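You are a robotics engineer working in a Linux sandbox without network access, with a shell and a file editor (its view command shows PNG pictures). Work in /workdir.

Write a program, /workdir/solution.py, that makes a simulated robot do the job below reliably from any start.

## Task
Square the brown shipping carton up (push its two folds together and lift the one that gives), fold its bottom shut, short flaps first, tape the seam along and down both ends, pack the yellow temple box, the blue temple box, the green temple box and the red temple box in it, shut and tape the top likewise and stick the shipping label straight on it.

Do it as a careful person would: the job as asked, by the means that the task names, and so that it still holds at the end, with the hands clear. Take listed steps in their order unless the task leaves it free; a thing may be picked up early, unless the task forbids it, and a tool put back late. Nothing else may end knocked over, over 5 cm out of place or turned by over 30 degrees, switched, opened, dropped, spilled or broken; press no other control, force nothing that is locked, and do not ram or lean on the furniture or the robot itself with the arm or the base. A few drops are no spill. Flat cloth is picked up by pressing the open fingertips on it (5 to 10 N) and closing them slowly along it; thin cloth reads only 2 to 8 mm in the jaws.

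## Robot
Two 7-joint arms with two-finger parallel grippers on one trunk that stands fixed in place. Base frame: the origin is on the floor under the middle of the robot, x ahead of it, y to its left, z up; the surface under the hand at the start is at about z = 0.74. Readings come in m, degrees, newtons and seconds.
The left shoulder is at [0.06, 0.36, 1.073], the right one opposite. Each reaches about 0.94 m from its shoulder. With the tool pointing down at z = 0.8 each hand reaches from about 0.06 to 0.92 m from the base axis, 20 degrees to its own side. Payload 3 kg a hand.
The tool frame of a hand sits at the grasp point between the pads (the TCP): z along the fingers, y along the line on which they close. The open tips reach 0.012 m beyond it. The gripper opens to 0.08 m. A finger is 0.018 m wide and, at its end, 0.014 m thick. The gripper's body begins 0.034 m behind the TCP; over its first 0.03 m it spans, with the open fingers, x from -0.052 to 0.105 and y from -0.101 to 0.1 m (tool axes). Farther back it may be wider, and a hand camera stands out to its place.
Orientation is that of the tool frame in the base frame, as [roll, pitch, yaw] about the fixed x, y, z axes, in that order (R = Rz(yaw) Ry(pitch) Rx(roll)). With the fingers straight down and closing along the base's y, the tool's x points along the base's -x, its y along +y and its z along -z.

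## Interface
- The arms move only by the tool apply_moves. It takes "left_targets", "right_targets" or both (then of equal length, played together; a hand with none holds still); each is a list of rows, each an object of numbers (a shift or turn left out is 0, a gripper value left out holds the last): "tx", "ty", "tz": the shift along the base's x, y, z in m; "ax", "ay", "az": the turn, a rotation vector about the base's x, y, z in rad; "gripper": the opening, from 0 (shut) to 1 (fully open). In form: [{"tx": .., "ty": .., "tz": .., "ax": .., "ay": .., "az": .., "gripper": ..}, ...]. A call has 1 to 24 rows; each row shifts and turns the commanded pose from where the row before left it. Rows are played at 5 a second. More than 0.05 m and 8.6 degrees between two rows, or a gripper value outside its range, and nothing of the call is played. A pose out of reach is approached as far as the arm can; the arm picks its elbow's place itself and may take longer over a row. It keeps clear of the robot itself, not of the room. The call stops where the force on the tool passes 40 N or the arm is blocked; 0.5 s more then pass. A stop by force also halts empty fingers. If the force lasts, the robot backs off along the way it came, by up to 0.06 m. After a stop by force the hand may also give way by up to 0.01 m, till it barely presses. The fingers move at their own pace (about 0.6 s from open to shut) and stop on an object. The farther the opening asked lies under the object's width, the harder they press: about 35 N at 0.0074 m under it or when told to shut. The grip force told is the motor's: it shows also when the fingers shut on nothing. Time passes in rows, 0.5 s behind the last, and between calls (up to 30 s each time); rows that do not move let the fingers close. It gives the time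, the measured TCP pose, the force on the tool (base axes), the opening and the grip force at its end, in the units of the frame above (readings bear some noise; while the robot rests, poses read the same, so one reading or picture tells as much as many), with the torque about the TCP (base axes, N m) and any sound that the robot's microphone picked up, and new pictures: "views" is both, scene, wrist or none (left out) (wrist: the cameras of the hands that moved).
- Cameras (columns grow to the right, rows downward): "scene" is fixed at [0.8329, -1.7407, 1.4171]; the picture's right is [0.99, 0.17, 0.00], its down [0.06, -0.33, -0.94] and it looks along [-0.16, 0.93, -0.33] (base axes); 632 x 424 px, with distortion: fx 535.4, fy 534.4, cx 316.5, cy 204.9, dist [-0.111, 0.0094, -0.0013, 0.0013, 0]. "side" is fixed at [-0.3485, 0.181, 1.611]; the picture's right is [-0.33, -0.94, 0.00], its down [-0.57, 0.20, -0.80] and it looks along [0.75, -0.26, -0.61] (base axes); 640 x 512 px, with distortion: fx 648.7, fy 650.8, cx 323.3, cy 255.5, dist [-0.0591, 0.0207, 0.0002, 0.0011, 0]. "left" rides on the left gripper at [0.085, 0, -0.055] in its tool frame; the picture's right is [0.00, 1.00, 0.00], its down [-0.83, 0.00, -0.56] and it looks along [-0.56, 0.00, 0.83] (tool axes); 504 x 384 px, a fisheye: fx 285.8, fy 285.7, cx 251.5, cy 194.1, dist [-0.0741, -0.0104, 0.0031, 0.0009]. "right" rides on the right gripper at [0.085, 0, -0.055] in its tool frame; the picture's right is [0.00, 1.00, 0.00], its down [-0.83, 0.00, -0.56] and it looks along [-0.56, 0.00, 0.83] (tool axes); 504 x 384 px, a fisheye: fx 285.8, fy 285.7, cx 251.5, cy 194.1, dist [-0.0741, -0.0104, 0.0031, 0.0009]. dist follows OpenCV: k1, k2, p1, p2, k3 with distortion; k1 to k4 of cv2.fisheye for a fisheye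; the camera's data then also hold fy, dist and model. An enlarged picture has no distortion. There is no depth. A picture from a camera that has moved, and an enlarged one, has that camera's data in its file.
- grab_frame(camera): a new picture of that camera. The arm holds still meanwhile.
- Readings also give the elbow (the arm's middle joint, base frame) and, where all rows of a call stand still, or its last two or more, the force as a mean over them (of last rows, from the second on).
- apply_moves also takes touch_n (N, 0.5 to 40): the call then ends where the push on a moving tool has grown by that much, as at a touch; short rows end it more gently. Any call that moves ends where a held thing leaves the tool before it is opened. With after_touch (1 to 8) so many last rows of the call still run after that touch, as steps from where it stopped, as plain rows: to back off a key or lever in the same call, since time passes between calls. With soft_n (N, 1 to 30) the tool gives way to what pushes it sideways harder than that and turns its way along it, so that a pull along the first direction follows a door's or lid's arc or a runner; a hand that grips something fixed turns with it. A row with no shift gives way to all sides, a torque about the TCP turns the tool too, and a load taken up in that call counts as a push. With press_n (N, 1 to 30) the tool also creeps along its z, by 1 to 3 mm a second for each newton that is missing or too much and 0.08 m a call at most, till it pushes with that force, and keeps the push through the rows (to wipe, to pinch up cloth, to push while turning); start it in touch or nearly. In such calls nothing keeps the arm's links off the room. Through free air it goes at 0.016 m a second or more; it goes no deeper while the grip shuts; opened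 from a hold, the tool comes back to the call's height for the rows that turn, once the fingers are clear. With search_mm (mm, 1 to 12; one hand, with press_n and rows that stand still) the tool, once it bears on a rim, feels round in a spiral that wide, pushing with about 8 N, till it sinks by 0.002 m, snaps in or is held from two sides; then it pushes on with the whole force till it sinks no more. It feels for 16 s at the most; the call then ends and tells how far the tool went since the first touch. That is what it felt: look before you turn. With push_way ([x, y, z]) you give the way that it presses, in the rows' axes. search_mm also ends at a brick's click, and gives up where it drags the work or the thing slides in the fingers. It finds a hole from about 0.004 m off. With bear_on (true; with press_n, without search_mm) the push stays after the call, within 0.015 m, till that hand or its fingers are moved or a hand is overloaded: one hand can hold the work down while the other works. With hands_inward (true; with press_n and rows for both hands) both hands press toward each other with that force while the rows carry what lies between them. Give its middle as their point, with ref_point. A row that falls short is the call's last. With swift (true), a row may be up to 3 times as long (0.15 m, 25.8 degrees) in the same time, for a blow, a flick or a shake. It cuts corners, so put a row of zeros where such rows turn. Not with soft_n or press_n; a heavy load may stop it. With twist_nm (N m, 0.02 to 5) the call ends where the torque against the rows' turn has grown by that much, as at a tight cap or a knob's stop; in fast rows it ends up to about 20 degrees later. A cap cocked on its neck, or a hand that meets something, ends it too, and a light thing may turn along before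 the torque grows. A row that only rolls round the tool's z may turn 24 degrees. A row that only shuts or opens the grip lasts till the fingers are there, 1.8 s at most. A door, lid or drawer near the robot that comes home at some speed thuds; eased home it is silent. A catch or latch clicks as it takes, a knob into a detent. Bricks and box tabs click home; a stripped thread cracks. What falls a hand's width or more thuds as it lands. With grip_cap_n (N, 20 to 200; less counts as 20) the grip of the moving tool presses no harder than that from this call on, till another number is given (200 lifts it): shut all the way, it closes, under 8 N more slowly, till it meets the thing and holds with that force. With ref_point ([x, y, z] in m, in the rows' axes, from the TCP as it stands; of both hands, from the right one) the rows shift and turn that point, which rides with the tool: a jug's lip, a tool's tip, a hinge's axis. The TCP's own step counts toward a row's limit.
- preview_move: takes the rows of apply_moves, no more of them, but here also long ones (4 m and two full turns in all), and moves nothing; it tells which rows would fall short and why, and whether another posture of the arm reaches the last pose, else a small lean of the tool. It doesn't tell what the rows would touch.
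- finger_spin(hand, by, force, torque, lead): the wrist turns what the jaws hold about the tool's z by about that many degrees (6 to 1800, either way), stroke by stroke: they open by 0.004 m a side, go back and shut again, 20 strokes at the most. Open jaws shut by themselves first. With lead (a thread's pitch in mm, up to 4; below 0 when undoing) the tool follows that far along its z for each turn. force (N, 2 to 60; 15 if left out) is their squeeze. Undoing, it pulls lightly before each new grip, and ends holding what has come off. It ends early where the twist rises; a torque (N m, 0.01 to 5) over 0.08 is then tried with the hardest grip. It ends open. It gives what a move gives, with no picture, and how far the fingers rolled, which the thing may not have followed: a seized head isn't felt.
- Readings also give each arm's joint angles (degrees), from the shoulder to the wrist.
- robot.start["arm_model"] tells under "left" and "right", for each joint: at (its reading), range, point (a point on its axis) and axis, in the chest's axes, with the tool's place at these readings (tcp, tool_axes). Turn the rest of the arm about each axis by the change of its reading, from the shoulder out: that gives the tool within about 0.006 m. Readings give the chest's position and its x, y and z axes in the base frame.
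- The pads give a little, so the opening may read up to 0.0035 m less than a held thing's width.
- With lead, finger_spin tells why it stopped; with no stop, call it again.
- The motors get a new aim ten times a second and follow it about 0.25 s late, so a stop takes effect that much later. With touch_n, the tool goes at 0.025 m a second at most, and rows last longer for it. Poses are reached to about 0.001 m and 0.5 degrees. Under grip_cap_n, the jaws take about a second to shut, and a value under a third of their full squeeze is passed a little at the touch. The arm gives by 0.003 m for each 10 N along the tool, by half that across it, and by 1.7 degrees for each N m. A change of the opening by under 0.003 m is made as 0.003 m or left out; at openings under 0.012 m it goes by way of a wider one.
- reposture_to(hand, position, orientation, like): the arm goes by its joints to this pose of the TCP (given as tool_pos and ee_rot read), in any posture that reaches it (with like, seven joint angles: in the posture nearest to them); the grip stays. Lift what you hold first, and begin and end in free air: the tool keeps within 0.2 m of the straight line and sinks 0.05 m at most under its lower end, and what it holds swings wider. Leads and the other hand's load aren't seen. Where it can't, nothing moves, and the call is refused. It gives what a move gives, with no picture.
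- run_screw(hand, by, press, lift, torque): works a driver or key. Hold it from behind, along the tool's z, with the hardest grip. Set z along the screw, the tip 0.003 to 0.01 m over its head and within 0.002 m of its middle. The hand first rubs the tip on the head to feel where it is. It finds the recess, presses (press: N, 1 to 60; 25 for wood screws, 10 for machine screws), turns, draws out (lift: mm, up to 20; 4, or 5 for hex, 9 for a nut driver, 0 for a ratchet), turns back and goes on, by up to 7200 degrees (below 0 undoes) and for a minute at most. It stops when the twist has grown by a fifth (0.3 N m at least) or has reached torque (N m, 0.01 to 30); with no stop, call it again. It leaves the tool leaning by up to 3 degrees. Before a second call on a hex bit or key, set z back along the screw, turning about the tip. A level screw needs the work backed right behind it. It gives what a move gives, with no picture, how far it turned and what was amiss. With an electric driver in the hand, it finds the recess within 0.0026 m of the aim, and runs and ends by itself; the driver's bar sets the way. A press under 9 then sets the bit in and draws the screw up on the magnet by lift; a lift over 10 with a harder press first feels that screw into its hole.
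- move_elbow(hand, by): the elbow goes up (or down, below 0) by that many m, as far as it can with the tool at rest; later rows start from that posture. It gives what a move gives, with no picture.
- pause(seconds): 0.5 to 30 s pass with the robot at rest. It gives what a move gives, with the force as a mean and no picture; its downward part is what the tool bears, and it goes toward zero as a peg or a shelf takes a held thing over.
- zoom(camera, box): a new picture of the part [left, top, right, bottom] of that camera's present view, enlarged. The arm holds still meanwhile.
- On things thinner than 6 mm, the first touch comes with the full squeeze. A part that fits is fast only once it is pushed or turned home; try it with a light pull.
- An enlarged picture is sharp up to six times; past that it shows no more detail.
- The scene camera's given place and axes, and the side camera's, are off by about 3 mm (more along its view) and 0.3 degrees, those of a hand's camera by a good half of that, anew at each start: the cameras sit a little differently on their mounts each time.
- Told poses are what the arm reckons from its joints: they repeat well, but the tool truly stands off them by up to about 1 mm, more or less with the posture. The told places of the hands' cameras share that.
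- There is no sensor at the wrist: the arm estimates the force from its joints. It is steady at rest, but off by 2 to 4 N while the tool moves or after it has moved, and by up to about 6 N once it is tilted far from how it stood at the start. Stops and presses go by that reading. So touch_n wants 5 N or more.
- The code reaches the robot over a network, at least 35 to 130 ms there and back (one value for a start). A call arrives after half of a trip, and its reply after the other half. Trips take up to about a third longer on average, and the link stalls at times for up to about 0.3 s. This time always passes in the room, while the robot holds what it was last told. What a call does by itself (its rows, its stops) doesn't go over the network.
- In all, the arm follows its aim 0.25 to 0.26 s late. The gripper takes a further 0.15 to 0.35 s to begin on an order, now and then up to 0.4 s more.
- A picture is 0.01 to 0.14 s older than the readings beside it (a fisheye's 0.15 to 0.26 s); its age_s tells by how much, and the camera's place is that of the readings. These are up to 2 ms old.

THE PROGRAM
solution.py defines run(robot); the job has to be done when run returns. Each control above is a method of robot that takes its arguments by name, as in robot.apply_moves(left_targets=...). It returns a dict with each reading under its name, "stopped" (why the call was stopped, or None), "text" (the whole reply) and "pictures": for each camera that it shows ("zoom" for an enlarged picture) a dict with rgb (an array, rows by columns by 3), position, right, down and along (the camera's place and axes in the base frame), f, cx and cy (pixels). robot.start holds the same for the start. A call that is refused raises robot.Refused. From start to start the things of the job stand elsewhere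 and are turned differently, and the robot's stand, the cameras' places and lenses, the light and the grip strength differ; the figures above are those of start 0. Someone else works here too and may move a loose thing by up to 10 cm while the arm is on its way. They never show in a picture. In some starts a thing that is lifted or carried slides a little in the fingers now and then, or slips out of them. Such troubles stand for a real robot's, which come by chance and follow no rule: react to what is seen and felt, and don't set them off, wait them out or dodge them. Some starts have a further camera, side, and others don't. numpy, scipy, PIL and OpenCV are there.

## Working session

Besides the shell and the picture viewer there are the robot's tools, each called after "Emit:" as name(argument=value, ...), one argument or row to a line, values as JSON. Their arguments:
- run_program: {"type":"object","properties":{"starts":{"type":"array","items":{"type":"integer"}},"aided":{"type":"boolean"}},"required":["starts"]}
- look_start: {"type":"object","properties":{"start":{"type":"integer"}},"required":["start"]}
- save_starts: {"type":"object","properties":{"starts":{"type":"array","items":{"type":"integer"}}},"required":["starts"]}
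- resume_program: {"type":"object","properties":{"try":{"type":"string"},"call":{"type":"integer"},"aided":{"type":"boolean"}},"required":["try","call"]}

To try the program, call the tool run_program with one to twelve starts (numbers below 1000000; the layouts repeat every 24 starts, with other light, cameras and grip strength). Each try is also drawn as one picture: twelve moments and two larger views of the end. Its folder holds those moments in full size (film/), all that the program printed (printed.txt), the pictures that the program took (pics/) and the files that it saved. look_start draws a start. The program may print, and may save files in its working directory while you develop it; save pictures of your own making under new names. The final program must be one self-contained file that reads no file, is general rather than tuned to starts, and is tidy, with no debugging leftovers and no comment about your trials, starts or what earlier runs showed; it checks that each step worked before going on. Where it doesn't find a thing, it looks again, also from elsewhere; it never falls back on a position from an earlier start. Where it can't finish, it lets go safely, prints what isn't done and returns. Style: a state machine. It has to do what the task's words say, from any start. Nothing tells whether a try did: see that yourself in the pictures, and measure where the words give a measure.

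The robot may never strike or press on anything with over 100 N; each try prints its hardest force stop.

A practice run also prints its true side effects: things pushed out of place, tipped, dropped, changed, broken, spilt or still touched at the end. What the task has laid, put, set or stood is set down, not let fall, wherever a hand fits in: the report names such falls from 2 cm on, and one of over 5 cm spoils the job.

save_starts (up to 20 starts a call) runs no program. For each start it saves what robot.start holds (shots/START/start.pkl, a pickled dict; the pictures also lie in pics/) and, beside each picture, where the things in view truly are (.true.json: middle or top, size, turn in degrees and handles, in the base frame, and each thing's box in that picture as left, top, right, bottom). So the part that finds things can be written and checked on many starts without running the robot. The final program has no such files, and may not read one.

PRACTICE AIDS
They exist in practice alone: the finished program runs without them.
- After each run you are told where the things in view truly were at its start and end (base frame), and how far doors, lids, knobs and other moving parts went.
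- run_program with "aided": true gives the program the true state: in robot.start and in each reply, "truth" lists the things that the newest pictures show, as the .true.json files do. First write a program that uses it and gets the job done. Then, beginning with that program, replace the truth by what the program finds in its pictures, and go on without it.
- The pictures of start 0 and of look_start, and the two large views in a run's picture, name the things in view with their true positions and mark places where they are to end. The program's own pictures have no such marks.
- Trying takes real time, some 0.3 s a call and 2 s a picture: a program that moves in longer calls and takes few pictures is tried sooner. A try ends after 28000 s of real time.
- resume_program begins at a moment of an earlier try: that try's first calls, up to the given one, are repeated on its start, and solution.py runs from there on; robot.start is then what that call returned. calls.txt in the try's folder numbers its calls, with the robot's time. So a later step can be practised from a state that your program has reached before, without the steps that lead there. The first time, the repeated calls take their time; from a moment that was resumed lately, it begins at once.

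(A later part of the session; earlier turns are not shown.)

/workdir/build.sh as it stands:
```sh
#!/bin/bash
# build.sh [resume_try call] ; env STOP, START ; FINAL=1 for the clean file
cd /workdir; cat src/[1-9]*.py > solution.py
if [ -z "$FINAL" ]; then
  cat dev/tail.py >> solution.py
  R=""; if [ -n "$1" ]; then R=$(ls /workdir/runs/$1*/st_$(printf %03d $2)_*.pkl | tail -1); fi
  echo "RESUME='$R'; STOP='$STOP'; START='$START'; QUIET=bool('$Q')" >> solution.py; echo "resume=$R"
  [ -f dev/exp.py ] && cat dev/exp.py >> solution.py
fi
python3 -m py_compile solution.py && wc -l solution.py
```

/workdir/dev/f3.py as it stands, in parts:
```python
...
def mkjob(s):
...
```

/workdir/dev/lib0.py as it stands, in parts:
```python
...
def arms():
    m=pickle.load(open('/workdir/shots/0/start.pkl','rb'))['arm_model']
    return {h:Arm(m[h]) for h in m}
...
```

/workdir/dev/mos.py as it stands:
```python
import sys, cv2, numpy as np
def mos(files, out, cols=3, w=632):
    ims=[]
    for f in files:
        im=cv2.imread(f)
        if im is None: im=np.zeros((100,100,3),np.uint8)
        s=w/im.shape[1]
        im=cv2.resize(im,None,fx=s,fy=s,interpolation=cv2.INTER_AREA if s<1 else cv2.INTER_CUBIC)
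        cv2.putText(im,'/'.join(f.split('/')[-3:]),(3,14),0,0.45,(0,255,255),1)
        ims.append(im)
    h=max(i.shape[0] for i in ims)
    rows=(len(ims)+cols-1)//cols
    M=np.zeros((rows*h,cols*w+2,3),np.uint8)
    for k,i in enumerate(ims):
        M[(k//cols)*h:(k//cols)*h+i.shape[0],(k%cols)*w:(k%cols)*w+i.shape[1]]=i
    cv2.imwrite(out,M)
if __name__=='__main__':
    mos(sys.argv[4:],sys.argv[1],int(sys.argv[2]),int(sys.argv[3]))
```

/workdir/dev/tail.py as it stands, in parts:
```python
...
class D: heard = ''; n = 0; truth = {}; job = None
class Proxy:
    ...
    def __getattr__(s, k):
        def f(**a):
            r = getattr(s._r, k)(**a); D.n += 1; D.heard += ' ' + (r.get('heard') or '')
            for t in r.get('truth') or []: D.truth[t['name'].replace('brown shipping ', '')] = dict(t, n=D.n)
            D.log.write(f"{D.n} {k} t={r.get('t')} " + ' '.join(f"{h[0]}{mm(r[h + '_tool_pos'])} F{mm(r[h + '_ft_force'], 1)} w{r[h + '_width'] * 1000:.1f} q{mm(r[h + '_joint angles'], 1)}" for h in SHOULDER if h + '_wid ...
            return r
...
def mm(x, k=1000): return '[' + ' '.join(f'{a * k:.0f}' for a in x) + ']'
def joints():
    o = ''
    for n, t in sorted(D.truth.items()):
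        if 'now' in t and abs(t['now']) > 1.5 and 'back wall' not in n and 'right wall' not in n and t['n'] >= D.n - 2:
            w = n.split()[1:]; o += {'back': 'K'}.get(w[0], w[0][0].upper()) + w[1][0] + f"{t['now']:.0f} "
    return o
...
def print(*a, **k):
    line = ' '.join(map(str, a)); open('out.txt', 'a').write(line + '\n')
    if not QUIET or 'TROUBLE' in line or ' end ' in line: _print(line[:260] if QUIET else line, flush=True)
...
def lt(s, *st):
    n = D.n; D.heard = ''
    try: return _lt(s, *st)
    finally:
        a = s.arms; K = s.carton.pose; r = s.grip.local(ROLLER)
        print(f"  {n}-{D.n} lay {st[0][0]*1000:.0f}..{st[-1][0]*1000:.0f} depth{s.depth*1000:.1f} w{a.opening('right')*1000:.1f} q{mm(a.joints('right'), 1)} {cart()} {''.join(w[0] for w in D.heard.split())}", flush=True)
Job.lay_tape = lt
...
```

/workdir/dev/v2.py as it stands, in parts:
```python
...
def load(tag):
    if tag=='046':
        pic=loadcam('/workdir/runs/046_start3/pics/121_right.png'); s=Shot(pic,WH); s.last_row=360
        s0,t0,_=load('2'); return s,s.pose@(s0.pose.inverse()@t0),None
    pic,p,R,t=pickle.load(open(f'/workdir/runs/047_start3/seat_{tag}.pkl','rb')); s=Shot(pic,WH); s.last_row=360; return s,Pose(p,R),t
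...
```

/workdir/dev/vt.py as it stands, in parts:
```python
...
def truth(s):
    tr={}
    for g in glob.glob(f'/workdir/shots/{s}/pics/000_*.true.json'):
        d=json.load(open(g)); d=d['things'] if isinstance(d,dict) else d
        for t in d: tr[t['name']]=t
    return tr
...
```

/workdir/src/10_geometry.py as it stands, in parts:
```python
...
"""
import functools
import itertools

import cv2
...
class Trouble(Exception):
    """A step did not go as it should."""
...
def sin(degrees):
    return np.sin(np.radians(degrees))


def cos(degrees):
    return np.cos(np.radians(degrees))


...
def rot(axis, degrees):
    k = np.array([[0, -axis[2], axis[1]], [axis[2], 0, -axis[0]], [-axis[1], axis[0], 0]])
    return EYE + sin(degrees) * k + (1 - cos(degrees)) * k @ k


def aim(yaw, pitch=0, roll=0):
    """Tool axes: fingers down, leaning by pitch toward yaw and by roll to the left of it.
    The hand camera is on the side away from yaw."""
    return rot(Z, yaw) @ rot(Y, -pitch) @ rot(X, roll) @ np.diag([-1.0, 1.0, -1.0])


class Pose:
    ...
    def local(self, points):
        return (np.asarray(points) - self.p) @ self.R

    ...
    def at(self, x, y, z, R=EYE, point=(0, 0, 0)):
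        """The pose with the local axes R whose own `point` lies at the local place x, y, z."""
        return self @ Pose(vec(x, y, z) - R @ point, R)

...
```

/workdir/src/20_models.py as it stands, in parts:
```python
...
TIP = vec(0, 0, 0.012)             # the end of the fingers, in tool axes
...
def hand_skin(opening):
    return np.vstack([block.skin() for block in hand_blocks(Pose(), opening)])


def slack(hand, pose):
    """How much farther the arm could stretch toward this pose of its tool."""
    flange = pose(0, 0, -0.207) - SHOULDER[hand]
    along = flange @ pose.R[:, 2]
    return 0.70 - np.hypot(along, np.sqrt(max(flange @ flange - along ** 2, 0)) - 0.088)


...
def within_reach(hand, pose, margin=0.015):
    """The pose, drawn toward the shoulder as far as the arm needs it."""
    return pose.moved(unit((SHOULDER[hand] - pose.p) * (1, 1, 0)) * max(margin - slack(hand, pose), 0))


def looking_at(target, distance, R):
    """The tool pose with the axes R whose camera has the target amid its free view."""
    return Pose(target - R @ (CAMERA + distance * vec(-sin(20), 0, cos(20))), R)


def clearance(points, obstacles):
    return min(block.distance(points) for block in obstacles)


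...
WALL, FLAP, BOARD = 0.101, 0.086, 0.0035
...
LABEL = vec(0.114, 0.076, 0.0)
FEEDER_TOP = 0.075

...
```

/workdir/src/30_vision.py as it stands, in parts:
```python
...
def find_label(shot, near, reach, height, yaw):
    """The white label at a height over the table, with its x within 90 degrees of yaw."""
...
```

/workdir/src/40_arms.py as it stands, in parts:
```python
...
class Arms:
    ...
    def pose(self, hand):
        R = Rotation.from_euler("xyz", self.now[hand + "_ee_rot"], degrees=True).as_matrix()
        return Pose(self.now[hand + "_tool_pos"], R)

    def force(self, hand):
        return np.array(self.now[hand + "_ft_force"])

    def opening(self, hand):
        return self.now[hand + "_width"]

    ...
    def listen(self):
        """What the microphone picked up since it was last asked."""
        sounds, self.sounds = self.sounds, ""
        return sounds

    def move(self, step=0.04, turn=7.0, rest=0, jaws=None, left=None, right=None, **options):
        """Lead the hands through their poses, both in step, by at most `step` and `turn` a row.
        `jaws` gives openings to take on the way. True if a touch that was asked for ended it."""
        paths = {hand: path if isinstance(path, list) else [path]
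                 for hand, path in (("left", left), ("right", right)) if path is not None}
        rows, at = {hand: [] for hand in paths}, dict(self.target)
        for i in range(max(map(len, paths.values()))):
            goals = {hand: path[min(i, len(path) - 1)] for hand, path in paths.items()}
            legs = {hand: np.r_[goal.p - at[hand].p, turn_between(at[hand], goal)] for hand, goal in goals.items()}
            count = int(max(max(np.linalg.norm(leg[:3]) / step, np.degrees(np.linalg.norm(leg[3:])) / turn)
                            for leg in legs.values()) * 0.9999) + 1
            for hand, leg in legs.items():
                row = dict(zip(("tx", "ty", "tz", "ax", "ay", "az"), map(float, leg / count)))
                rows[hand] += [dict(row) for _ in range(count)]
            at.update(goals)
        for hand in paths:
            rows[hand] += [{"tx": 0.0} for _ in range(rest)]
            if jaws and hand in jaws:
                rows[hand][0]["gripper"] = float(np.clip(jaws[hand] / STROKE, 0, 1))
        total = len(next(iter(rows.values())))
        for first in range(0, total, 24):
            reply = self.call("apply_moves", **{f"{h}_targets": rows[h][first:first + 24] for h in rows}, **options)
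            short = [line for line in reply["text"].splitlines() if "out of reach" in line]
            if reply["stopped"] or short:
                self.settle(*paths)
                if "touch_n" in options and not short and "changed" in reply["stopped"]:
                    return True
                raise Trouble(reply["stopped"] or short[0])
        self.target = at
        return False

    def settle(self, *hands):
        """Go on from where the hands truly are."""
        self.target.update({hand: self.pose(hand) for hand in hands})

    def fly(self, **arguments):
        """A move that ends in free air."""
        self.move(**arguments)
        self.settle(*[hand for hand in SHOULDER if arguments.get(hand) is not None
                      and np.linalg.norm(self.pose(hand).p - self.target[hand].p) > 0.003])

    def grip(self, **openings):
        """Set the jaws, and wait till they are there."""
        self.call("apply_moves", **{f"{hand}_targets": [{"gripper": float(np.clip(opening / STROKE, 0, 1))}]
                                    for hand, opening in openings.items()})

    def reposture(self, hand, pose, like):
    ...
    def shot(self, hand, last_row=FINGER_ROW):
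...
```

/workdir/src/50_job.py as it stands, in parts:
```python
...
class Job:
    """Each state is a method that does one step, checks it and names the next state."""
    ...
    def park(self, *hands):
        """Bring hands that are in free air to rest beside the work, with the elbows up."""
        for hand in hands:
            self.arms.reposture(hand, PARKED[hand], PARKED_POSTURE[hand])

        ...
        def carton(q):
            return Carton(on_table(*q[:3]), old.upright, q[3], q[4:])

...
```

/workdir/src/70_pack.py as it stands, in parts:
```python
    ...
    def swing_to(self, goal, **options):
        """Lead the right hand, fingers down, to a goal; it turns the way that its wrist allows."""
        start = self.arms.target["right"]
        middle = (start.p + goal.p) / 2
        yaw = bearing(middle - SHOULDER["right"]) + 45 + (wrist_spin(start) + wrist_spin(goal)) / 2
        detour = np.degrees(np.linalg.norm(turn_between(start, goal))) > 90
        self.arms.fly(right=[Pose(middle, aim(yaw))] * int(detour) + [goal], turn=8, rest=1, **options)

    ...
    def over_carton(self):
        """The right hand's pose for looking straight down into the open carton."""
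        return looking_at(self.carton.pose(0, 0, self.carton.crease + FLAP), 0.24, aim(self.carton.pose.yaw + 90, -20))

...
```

Emit:
resume_program(
  try="066_start7",
  call=294,
  aided=true,
)

```text
start 7: the program ran to its end; ended at 724 s after 64 calls; force stops 1, the hardest at 40 N; side effects: none; picture: runs/067_start7/film.png
truly, at the start (base frame, m): brown shipping carton middle [0.645, -0.168, 0.742], turned -45.0 degrees; yellow temple box middle [0.457, -0.094, 0.757], turned 47.0 degrees; brown shipping carton inside top [0.613, -0.2, 0.828], turned -45.0 degrees; blue temple box middle [0.4, -0.018, 0.757], turned -88.0 degrees; green temple box middle [0.564, 0.012, 0.757], turned 46.0 degrees; red temple box middle [0.507, 0.068, 0.757], turned 43.0 degrees; shipping label middle [0.634, 0.139, 0.815], turned -45.0 degrees; label feeder middle [0.653, 0.158, 0.777], turned -45.0 degrees; brown shipping carton left bottom flap middle [0.556, -0.207, 0.749], turned to 0.0 degrees (shut 90.0, open 0.0); brown shipping carton front bottom flap middle [0.578, -0.235, 0.742], turned to 0.0 degrees (shut 90.0, open 0.0); brown shipping carton left wall middle [0.62, -0.144, 0.749], turned to 2.0 degrees (shut 90.0, open 0.0); brown shipping carton back bottom flap middle [0.699, -0.355, 0.752], turned to 0.0 degrees (shut 90.0, open 0.0); brown shipping carton right bottom flap middle [0.726, -0.377, 0.745], turned to -0.0 degrees (shut 90.0, open 0.0); brown shipping carton left top flap middle [0.684, -0.08, 0.749], turned to 0.0 degrees (shut 90.0, open 0.0); brown shipping carton back wall middle [0.765, -0.289, 0.752], turned to 178.0 degrees (shut 90.0, open 0.0); brown shipping carton front top flap middle [0.711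, -0.102, 0.742], turned to 0.0 degrees (shut 90.0, open 0.0)
truly, at the end (base frame, m): brown shipping carton middle [0.772, -0.254, 0.792], turned -79.0 degrees; yellow temple box middle [0.482, -0.098, 0.757], turned 46.0 degrees; brown shipping carton inside top [0.687, -0.27, 0.748], turned -79.0 degrees; blue temple box middle [0.69, -0.186, 0.764], turned -169.0 degrees; green temple box middle [0.713, -0.326, 0.764], turned -174.0 degrees; red temple box middle [0.507, 0.068, 0.757], turned 43.0 degrees; shipping label middle [0.634, 0.139, 0.815], turned -45.0 degrees; brown shipping carton front top flap middle [0.774, -0.254, 0.886], turned to -1.5 degrees (shut 90.0, open 0.0); brown shipping carton left top flap middle [0.665, -0.153, 0.882], turned to -1.0 degrees (shut 90.0, open 0.0); brown shipping carton back top flap middle [0.603, -0.292, 0.886], turned to 0.1 degrees (shut 90.0, open 0.0); brown shipping carton right top flap middle [0.71, -0.392, 0.882], turned to 0.8 degrees (shut 90.0, open 0.0); brown shipping carton left wall middle [0.665, -0.153, 0.792], turned to 88.0 degrees (shut 90.0, open 0.0); brown shipping carton back wall middle [0.603, -0.292, 0.792], turned to 92.0 degrees (shut 90.0, open 0.0); brown shipping carton right wall middle [0.71, -0.393, 0.792], turned to 88.0 degrees (shut 90.0, open 0.0); carton leaflet middle [0.902, -0.046, 0.888], turned -45.0 degrees; brown shipping carton front bottom flap middle [0.73, -0.262, 0.742], turned to 90.0 degrees (shut 90.0, open 0.0)
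truly, parts that move: brown shipping carton left bottom flap turns from 90 (shut) to 0 (open) degrees: 0 at the start, 0 to 89.9 on the way, 89.7 at the end; brown shipping carton front bottom flap turns from 90 (shut) to 0 (open) degrees: 0 at the start, 0 to 90.2 on the way, 90 at the end; brown shipping carton left wall turns from 90 (shut) to 0 (open) degrees: 2 at the start, 2 to 88 on the way, 88 at the end; brown shipping carton back bottom flap turns from 90 (shut) to 0 (open) degrees: 0 at the start, 0 to 90.1 on the way, 90 at the end; brown shipping carton right bottom flap turns from 90 (shut) to 0 (open) degrees: -0 at the start, -0 to 89.9 on the way, 89.7 at the end; brown shipping carton left top flap turns from 90 (shut) to 0 (open) degrees: 0 at the start, -1.1 to 0 on the way, -1 at the end; brown shipping carton back wall turns from 90 (shut) to 0 (open) degrees: 178 at the start, 92 to 178 on the way, 92 at the end; brown shipping carton front top flap turns from 90 (shut) to 0 (open) degrees: 0 at the start, -2.6 to 1 on the way, -1.5 at the end
297 TROUBLE the blue box sits badly in the jaws ['place_box:1397', 'hb:1608', 'see_held_box:1372', 'require:674']
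353 TROUBLE right hand out of reach, approached as far as the arm can: row 3 (row 3: the arm is stretched; short by 0.005 m and 1.0 degrees) ['check_packing:1432', 'li:1615', 'look_inside:1351', 'swing_to:1251', 'fly:631', 'move:621']
357 TROUBLE right hand out of reach, approached as far as the arm can: row 1 (row 1: joint 4 at its end (1 is at the shoulder); short by 0.014 m and 1.0 degrees) ['pick_box:1301', 'look_for_box:1271', 'swing_to:1251', 'fly:631', 'move:621']
358 TROUBLE right hand out of reach, approached as far as the arm can: row 1 (row 1: joint 4 at its end (1 is at the shoulder); short by 0.023 m and 0.0 degrees) ['recover_packing:1457', 'fly:631', 'move:621']
```

```bash
cd /workdir/runs; cut -c1-140 067*/out.txt | grep -v "boxes\|_box t\|_packing t" | sed 's/ Kb90\| Fb90\| Lb90\| Rb90\| Lw88//g'
```

```text
  297 held c[1 -0 11] tilt7 s-1.00 w0 true[173 288 417]
297 TROUBLE the blue box sits badly in the jaws ['place_box:1397', 'hb:1608', 'see_held_box:1372', 'require:674']
  297   l[-580 -296 400] F[-0 1 -0] w80 e1 r[0 62 350] F[0 -4 -1] w0 e1
  300 see d[8 -0] y-80.5 sh92 fl[1 1 1 0] s0.85 err[0 0] -0.5 
  300 inside  | true 
  311 held c[-1 0 9] tilt7 s0.74 w42 true[1 -0 11]
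  311 see d[-1 0] y-80.5 sh92 fl[1 1 1 0] s0.88 err[1 0] -0.5 
  326 see d[-4 4] y-80.1 sh92 fl[1 1 1 0] s0.77 err[-0 0] 0.1 
  326 inside b[-84 -41] | true b[-63 19 24]-1
  339 held c[3 0 9] tilt7 s0.72 w42 true[5 -1 10]
  339 see d[-1 1] y-79.6 sh92 fl[1 1 1 0] s0.87 err[1 -1] -0.4 
353 TROUBLE right hand out of reach, approached as far as the arm can: row 3 (row 3: the arm is stretched; short by 0.005 m and 1.0 degrees)
  353   l[-590 -284 400] F[-1 1 -1] w80 e1 r[-0 62 347] F[-2 -5 -2] w20 e0
  356 see d[5 3] y-79.1 sh92 fl[0 1 0 0] s0.77 err[-0 -2] 0.1 
  356 inside b[-107 -63] g[32 80] | true b[-85 17 24]0 g[57 13 24]-5
357 TROUBLE right hand out of reach, approached as far as the arm can: row 1 (row 1: joint 4 at its end (1 is at the shoulder); short by 0.0
  357   l[-597 -282 400] F[-0 2 -2] w80 e0 r[-25 47 344] F[-2 -5 -4] w80 e0
358 TROUBLE right hand out of reach, approached as far as the arm can: row 1 (row 1: joint 4 at its end (1 is at the shoulder); short by 0.0
  358   l[-597 -282 400] F[-0 2 -2] w80 e0 r[-25 46 344] F[-3 -5 -4] w80 e0
```

```bash
cd /workdir; python3 - <<'EOF'
import cv2,json,numpy as np,glob
ims=[]
for s,cam in((7,'scene'),(7,'side'),(4,'side'),(0,'side')):
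    f=f'shots/{s}/pics/000_{cam}'
    try: t=json.load(open(f+'.true.json'))
    except Exception as e: continue
    t=t if isinstance(t,list) else t.get('things',t)
    L=[x for x in t if 'label' in x['name']]
    if s==7 and cam=='scene': print(L)
    if not L: continue
    b=np.array([x['box'] for x in L]); c=(b[:,:2].min(0)+b[:,2:].max(0))/2; im=cv2.imread(f+'.png')
    x,y=int(c[0]),int(c[1]); ims.append(cv2.resize(im[max(y-45,0):y+45,max(x-45,0):x+45],(360,360),interpolation=cv2.INTER_CUBIC))
im=cv2.imread('runs/066_start7/pics/253_right.png')
cv2.imwrite('/tmp/m.png',np.hstack(ims[:4]))
EOF
grep -il "label" runs/00[1-9]*/printed.txt runs/02[0-9]*/printed.txt | head; ls runs/022*/pics | grep zoom
```

```text
[{'name': 'shipping label', 'centre': [0.634, 0.139, 0.815], 'size': [0.076, 0.114, 0.0], 'yaw': -45.0, 'tilt': 0, 'foot_top_z': [0.814, 0.816], 'box': [314, 155, 367, 174]}, {'name': 'label feeder', 'centre': [0.653, 0.158, 0.777], 'size': [0.12, 0.118, 0.075], 'yaw': -45.0, 'tilt': 0, 'foot_top_z': [0.74, 0.815], 'box': [318, 152, 380, 200]}]
runs/004_start3/printed.txt
runs/005_start3/printed.txt
```

View /tmp/m.png

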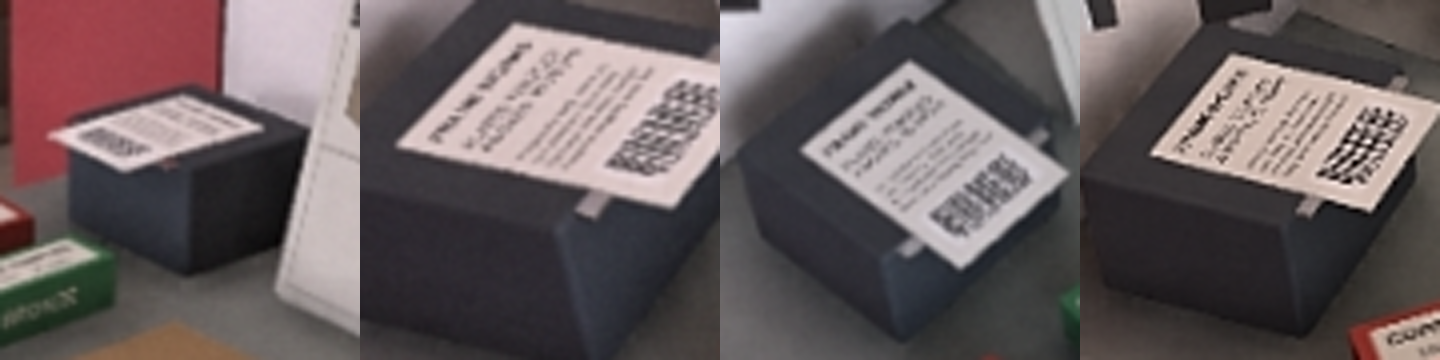

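```bash
cd /workdir; ls runs/022*/pics runs/00[2-5]*/pics | grep -i "zoom\|runs" | grep -v json | tr '\n' ' '
```

```text
runs/003_start3/pics: runs/004_start3/pics: 001_zoom.png 002_zoom.png 003_zoom.png 004_zoom.png 005_zoom.png 006_zoom.png 007_zoom.png 008_zoom.png 009_zoom.png runs/005_start3/pics: runs/022_start3/pics: 
```

```bash
cd /workdir; python3 dev/mos.py /tmp/m.png 3 400 runs/004_start3/pics/00[1-6]_zoom.png
```

```text
(no output)
```

View /tmp/m.png

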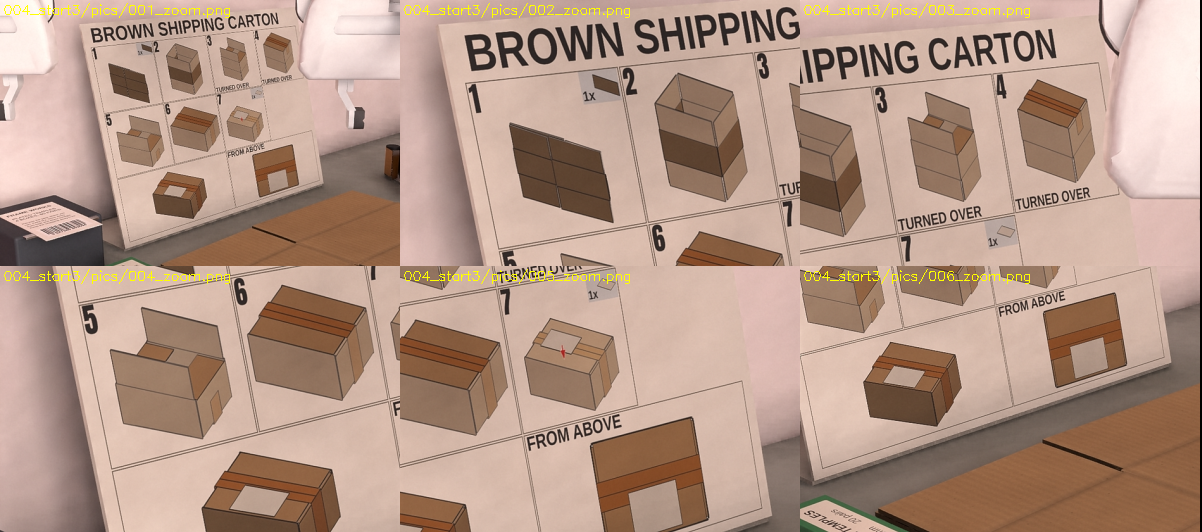

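```bash
cd /workdir; python3 - <<'EOF'
p='src/40_arms.py'; s=open(p).read()
s=s.replace("def move(self, step=0.04, turn=7.0, rest=0, jaws=None, left=None, right=None, **options):","def move(self, step=0.04, turn=7.0, rest=0, jaws=None, left=None, right=None, leeway=0.003, **options):")
s=s.replace('''        `jaws` gives openings to take on the way. True if a touch that was asked for ended it."""''','''        `jaws` gives openings to take on the way, `leeway` how far a row may be out of reach.
        True if a touch that was asked for ended it."""''')
s=s.replace('''            short = [line for line in reply["text"].splitlines() if "out of reach" in line]
            if reply["stopped"] or short:
                self.settle(*paths)
                if "touch_n" in options and not short and "changed" in reply["stopped"]:
                    return True
                raise Trouble(reply["stopped"] or short[0])
        self.target = at
        return False
''','''            misses += [max(float(metres), float(degrees) * 0.001) for metres, degrees in
                       re.findall(r"short by ([\\d.]+) m and ([\\d.]+) degrees", reply["text"])]
            if reply["stopped"] or max(misses, default=0) > leeway:
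                self.settle(*paths)
                if "touch_n" in options and "changed" in (reply["stopped"] or ""):
                    return True
                raise Trouble(reply["stopped"] or "a pose is out of reach")
        self.target = at
        if misses:
            self.settle(*paths)
        return False
''')
s=s.replace("total = len(next(iter(rows.values())))","total, misses = len(next(iter(rows.values()))), []")
s=s.replace('''        self.move(**arguments)
        self.settle(''','''        self.move(leeway=0.03, **arguments)
        self.settle(''')
open(p,'w').write(s)
p='src/10_geometry.py'; s=open(p).read()
s=s.replace("import functools\nimport itertools\n","import collections\nimport functools\nimport itertools\nimport re\n")
open(p,'w').write(s)
p='src/70_pack.py'; s=open(p).read()
s=s.replace('''        return looking_at(self.carton.pose(0, 0, self.carton.crease + FLAP), 0.24, aim(self.carton.pose.yaw + 90, -20))''','''        rim = self.carton.pose(0, 0, self.carton.crease + FLAP)
        views = [looking_at(rim, 0.24, aim(self.carton.pose.yaw + 90, pitch)) for pitch in (-20, -16, -12, -8)]
        return next((view for view in views if slack("right", view) > 0.025), views[-1])''')
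open(p,'w').write(s)
p='dev/tail.py'; s=open(p).read()
s=s.replace('''{r.get('stopped') or ''} | {joints()}''','''{r.get('stopped') or ''} {' '.join(l for l in r.get('text', '').splitlines() if 'out of reach' in l)} | {joints()}''')
open(p,'w').write(s)
EOF
grep -rhoE "out of reach[^'\[]*" runs/0*/printed.txt | cut -c1-200 | sort | uniq | awk 'NR%6==0' | head -8
./build.sh >/dev/null; cat dev/f3.py | head -12; cat > dev/l2.py <<'EOF'
exec(open('/workdir/dev/f3.py').read().split("if __name__")[0].split("\nfor ")[0])
for s in range(24):
    j=mkjob(s)
    o=[]
    for p in (30,40,50):
        g=j.label.at(-0.033-0.01*cos(p),0,0.01*sin(p),rot(Z,-90)@aim(0,0,90-p),TIP)
        o.append(round(1000*clearance(g(hand_skin(0.034)),list(j.boxes.values()))))
    print(s,o,round(slack('right',g)*1000),round(j.label.yaw),end=' | ')
EOF
python3 dev/l2.py
```

```text
out of reach, approached as far as the arm can: row 2 (row 2: the arm is stretched; short by 0.014 m and 0.0 degrees)
exec(open("/workdir/dev/lay.py").read())
so,sk=hand_skin(0.08),hand_skin(0)
def mkjob(s):
    L=layout(s); j=object.__new__(Job); edge=[0.15,0.10,0.05][int(np.argmin(np.abs(T0.local(L['flat'].p)[1]-vec(0.315,0.265,0.215))))]
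    j.table=T0.at(0.6,edge,0); j.boxes=L['boxes']; j.label=L['label']; g=L['gun']; j.flat=L['flat']; j.edge=edge
    if g is None:
        t=L['tr'].get('red tape gun')
        if t is None: return None
        g=on_table(*t['handles'][0][:2],t['yaw'],GUN_HEIGHT)
    ct=lambda gun,m: slack("right", gun @ GUN_GRIP) > m and wrap(gun.yaw - bearing(gun.p - SHOULDER["right"])) < 48 - 400 * m
    a=0 if ct(g,0.003) else next((a for a in range(-6,-46,-2) if ct(g.at(*GUN_PIVOT,rot(Z,a),GUN_PIVOT),0.012)),-45); j.gun=g.at(*GUN_PIVOT,rot(Z,a),GUN_PIVOT); j.gun_home=g; j.swing=a
    return j
0 [-16, 0, 20] 203 52 | 1 [-16, 0, 20] 243 35 | 2 [-16, 0, 20] 168 45 | 3 [-12, 0, 20] 168 45 | 4 [-16, 0, 20] 217 48 | 5 [-16, 0, 20] 151 42 | 6 [-12, 0, 20] 141 47 | 7 [-12, 0, 20] 168 45 | 8 [-12, 0, 20] 210 45 | 9 [-16, 0, 20] 220 33 | 10 [-11, 0, 20] 168 45 | 11 [20, 26, 32] 158 31 | 12 [-16, 0, 20] 171 60 | Traceback (most recent call last):
  File "/workdir/dev/l2.py", line 6, in <module>
    g=j.label.at(-0.033-0.01*cos(p),0,0.01*sin(p),rot(Z,-90)@aim(0,0,90-p),TIP)
      ^^^^^^^
AttributeError: 'NoneType' object has no attribute 'label'
```

```bash
cd /workdir; cat > src/80_label.py <<'EOF'

    # ---- labelling

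    def see_label(self):
        """Find the label on its feeder, from further places if need be."""
        for yaw, distance in ((45, 0.26), (20, 0.33), (70, 0.38)):
            self.swing_to(within_reach("right", looking_at(self.label.p, distance, aim(yaw))), jaws={"right": 0.036})
            found = find_label(self.arms.shot("right"), self.label.p, 0.2, FEEDER_TOP, self.label.yaw)
            if found:
                self.label = found
                return found
        raise Trouble("the label can't be seen")

    def pinching_label(self, x=0.0, z=0.0, pitch=32):
        """The right hand's fingertips over and under the label's free end, which they bend up."""
        return self.label.at(x - PEEL_EDGE - 0.011 * cos(32), 0, z + 0.011 * sin(32), rot(Z, -90) @ aim(0, 0, 90 - pitch), TIP)
EOF
sed -i 's/^FEEDER_TOP = 0.075/FEEDER_TOP = 0.075\nPEEL_EDGE = 0.033                  # from the label'"'"'s middle to the edge that its free end overhangs/' src/20_models.py
cat > dev/exp.py <<'EOF'
def lab(tag):
    j = D.job; a = j.arms; a.shot('left'); t = D.truth.get('shipping label'); H = a.pose('right')
    print(D.n, tag, 'L', mm(L0.local(t['centre'])), t['yaw'], t['tilt'], mm(np.array(t['foot_top_z']) - L0.p[2]), 'inhand', mm(H.local(t['centre'])), 'tcp', mm(L0.local(H.p)), 'F', mm(a.force('right') @ L0.R, 1), f"w{a.opening('right')*1000:.1f}", mm(a.joints('right'), 1), a.listen().split(), t['n'] - D.n)
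def open_tube(s):
    global L0
    a = s.arms; s.park('left'); L0 = s.see_label(); lab('seen')
    a.fly(left=looking_at(L0(-0.03, 0, 0.02), 0.24, aim(L0.yaw - 90, 40)))
    a.reposture('right', s.pinching_label(-0.06, 0.07), (-30, 25, 35, 120, 95, 36, -60))
    a.move(right=[s.pinching_label(-0.035, 0.003), s.pinching_label()], step=0.012); lab('at')
    a.grip(right=0); lab('shut')
    for x, z in ((0.002, 0.01), (0.008, 0.025), (0.014, 0.04), (0.02, 0.06), (0.02, 0.09), (-0.02, 0.12)):
        a.move(right=s.pinching_label(x, z), step=0.004, rest=1); lab(f'{x} {z}')
    a.shot('right'); return None
Job.open_tube = open_tube
EOF
./build.sh
```

```text
resume=
1657 solution.py
```

Emit:
run_program(
  starts=[11],
  aided=true,
)

```text
start 11: the program ran to its end; ended at 37 s after 26 calls; force stops 0; side effects: ship label is still touched; picture: runs/068_start11/film.png
truly, at the start (base frame, m): brown shipping carton middle [0.6, -0.248, 0.742], turned -35.0 degrees; yellow temple box middle [0.459, -0.131, 0.757], turned 36.0 degrees; brown shipping carton inside top [0.574, -0.284, 0.828], turned -35.0 degrees; blue temple box middle [0.405, -0.039, 0.757], turned 21.0 degrees; green temple box middle [0.549, 0.019, 0.757], turned 18.0 degrees; red temple box middle [0.708, -0.021, 0.757], turned -27.0 degrees; shipping label middle [0.628, 0.159, 0.815], turned -59.0 degrees; label feeder middle [0.651, 0.173, 0.777], turned -59.0 degrees; brown shipping carton left bottom flap middle [0.519, -0.301, 0.749], turned to 0.0 degrees (shut 90.0, open 0.0); brown shipping carton front bottom flap middle [0.546, -0.325, 0.742], turned to 0.0 degrees (shut 90.0, open 0.0); brown shipping carton left wall middle [0.571, -0.228, 0.749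], turned to 2.0 degrees (shut 90.0, open 0.0); brown shipping carton back bottom flap middle [0.684, -0.423, 0.752], turned to 0.0 degrees (shut 90.0, open 0.0); brown shipping carton back wall middle [0.739, -0.346, 0.752], turned to 178.0 degrees (shut 90.0, open 0.0); brown shipping carton right bottom flap middle [0.715, -0.44, 0.745], turned to -0.0 degrees (shut 90.0, open 0.0); brown shipping carton left top flap middle [0.623, -0.154, 0.749], turned to 0.0 degrees (shut 90.0, open 0.0); brown shipping carton front top flap middle [0.654, -0.172, 0.742], turned to 0.0 degrees (shut 90.0, open 0.0)
truly, at the end (base frame, m): brown shipping carton middle [0.6, -0.248, 0.742], turned -35.0 degrees; yellow temple box middle [0.459, -0.131, 0.757], turned 36.0 degrees; brown shipping carton inside top [0.574, -0.284, 0.828], turned -35.0 degrees; blue temple box middle [0.405, -0.039, 0.757], turned 21.0 degrees; green temple box middle [0.549, 0.019, 0.757], turned 18.0 degrees; red temple box middle [0.708, -0.021, 0.757], turned -27.0 degrees; shipping label middle [0.602, 0.144, 0.909], turned -59.0 degrees; label feeder middle [0.651, 0.173, 0.777], turned -59.0 degrees; brown shipping carton left top flap middle [0.623, -0.154, 0.749], turned to 0.0 degrees (shut 90.0, open 0.0); brown shipping carton front top flap middle [0.654, -0.172, 0.742], turned to 0.0 degrees (shut 90.0, open 0.0); carton leaflet middle [0.917, -0.051, 0.888], turned -45.0 degrees; brown shipping carton left wall middle [0.571, -0.228, 0.749], turned to 2.0 degrees (shut 90.0, open 0.0)
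truly, parts that move: brown shipping carton left bottom flap turns from 90 (shut) to 0 (open) degrees: 0 at the start, 0 to 0 on the way, 0 at the end; brown shipping carton front bottom flap turns from 90 (shut) to 0 (open) degrees: 0 at the start, 0 to 0 on the way, 0 at the end; brown shipping carton left wall turns from 90 (shut) to 0 (open) degrees: 2 at the start, 2 to 2 on the way, 2 at the end; brown shipping carton back bottom flap turns from 90 (shut) to 0 (open) degrees: 0 at the start, 0 to 0 on the way, 0 at the end; brown shipping carton back wall turns from 90 (shut) to 0 (open) degrees: 178 at the start, 178 to 178 on the way, 178 at the end; brown shipping carton right bottom flap turns from 90 (shut) to 0 (open) degrees: -0 at the start, -0 to -0 on the way, -0 at the end; brown shipping carton left top flap turns from 90 (shut) to 0 (open) degrees: 0 at the start, 0 to 0 on the way, 0 at the end; brown shipping carton front top flap turns from 90 (shut) to 0 (open) degrees: 0 at the start, 0 to 0 on the way, 0 at the end
0 survey t=0 real=0
3 open_tube t=2 real=9
7 seen L [1 3 0] -59.0 0 [-1 1] inhand [-11 -4 189] tcp [-10 4 189] F [-1 -0 -1] w36.5 [35 45 13 62 -9 74 1] [] 0
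11 at L [1 3 0] -59.0 0 [-1 1] inhand [4 18 52] tcp [-52 -1 12] F [-2 -0 -1] w36.5 [-78 -78 118 97 154 17 5] [] 0
13 shut L [-1 3 18] -59.0 30 [0 36] inhand [4 25 45] tcp [-52 -1 20] F [0 -2 13] w0.5 [-77 -78 117 97 156 17 5] [] 0
15 0.002 0.01 L [4 3 10] -59.0 0 [0 21] inhand [4 19 53] tcp [-51 -1 22] F [-3 -1 -1] w0.2 [-78 -76 118 97 153 16 6] [] 0
17 0.008 0.025 L [8 5 18] -59.0 23 [0 36] inhand [4 12 55] tcp [-45 1 37] F [-3 1 -1] w0.2 [-79 -74 118 96 150 16 7] [] 0
19 0.014 0.04 L [13 4 25] -59.0 27 [0 51] inhand [4 5 58] tcp [-39 -0 52] F [-2 -0 -1] w0.2 [-80 -73 118 96 147 15 8] [] 0
21 0.02 0.06 L [12 4 35] -59.0 41 [0 71] inhand [4 -7 57] tcp [-33 -0 72] F [-3 -1 -2] w0.2 [-80 -70 118 96 143 14 9] [] 0
23 0.02 0.09 L [12 2 62] -59.0 44 [24 100] inhand [4 -10 57] tcp [-32 -1 100] F [-4 -4 -14] w0.2 [-80 -67 118 96 140 12 8] [] 0
25 -0.02 0.12 L [-29 3 94] -59.0 45 [56 132] inhand [4 -10 57] tcp [-72 -1 132] F [-3 0 -3] w0.2 [-73 -59 115 106 139 14 7] [] 0
26 end None real=59
```

```bash
cd /workdir/runs/068_start11; python3 - <<'EOF'
import cv2,glob,numpy as np
fs=sorted(glob.glob('pics/*_left.png'))[-8:]; ims=[cv2.imread(f)[10:260,90:420] for f in fs]
ims=ims[:7]+[cv2.resize(cv2.imread(sorted(glob.glob('pics/*_right.png'))[-1]),(330,250))]
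cv2.imwrite('/tmp/m.png',np.vstack([np.hstack(ims[:4]),np.hstack(ims[4:])]))
EOF
```

```text
(no output)
```

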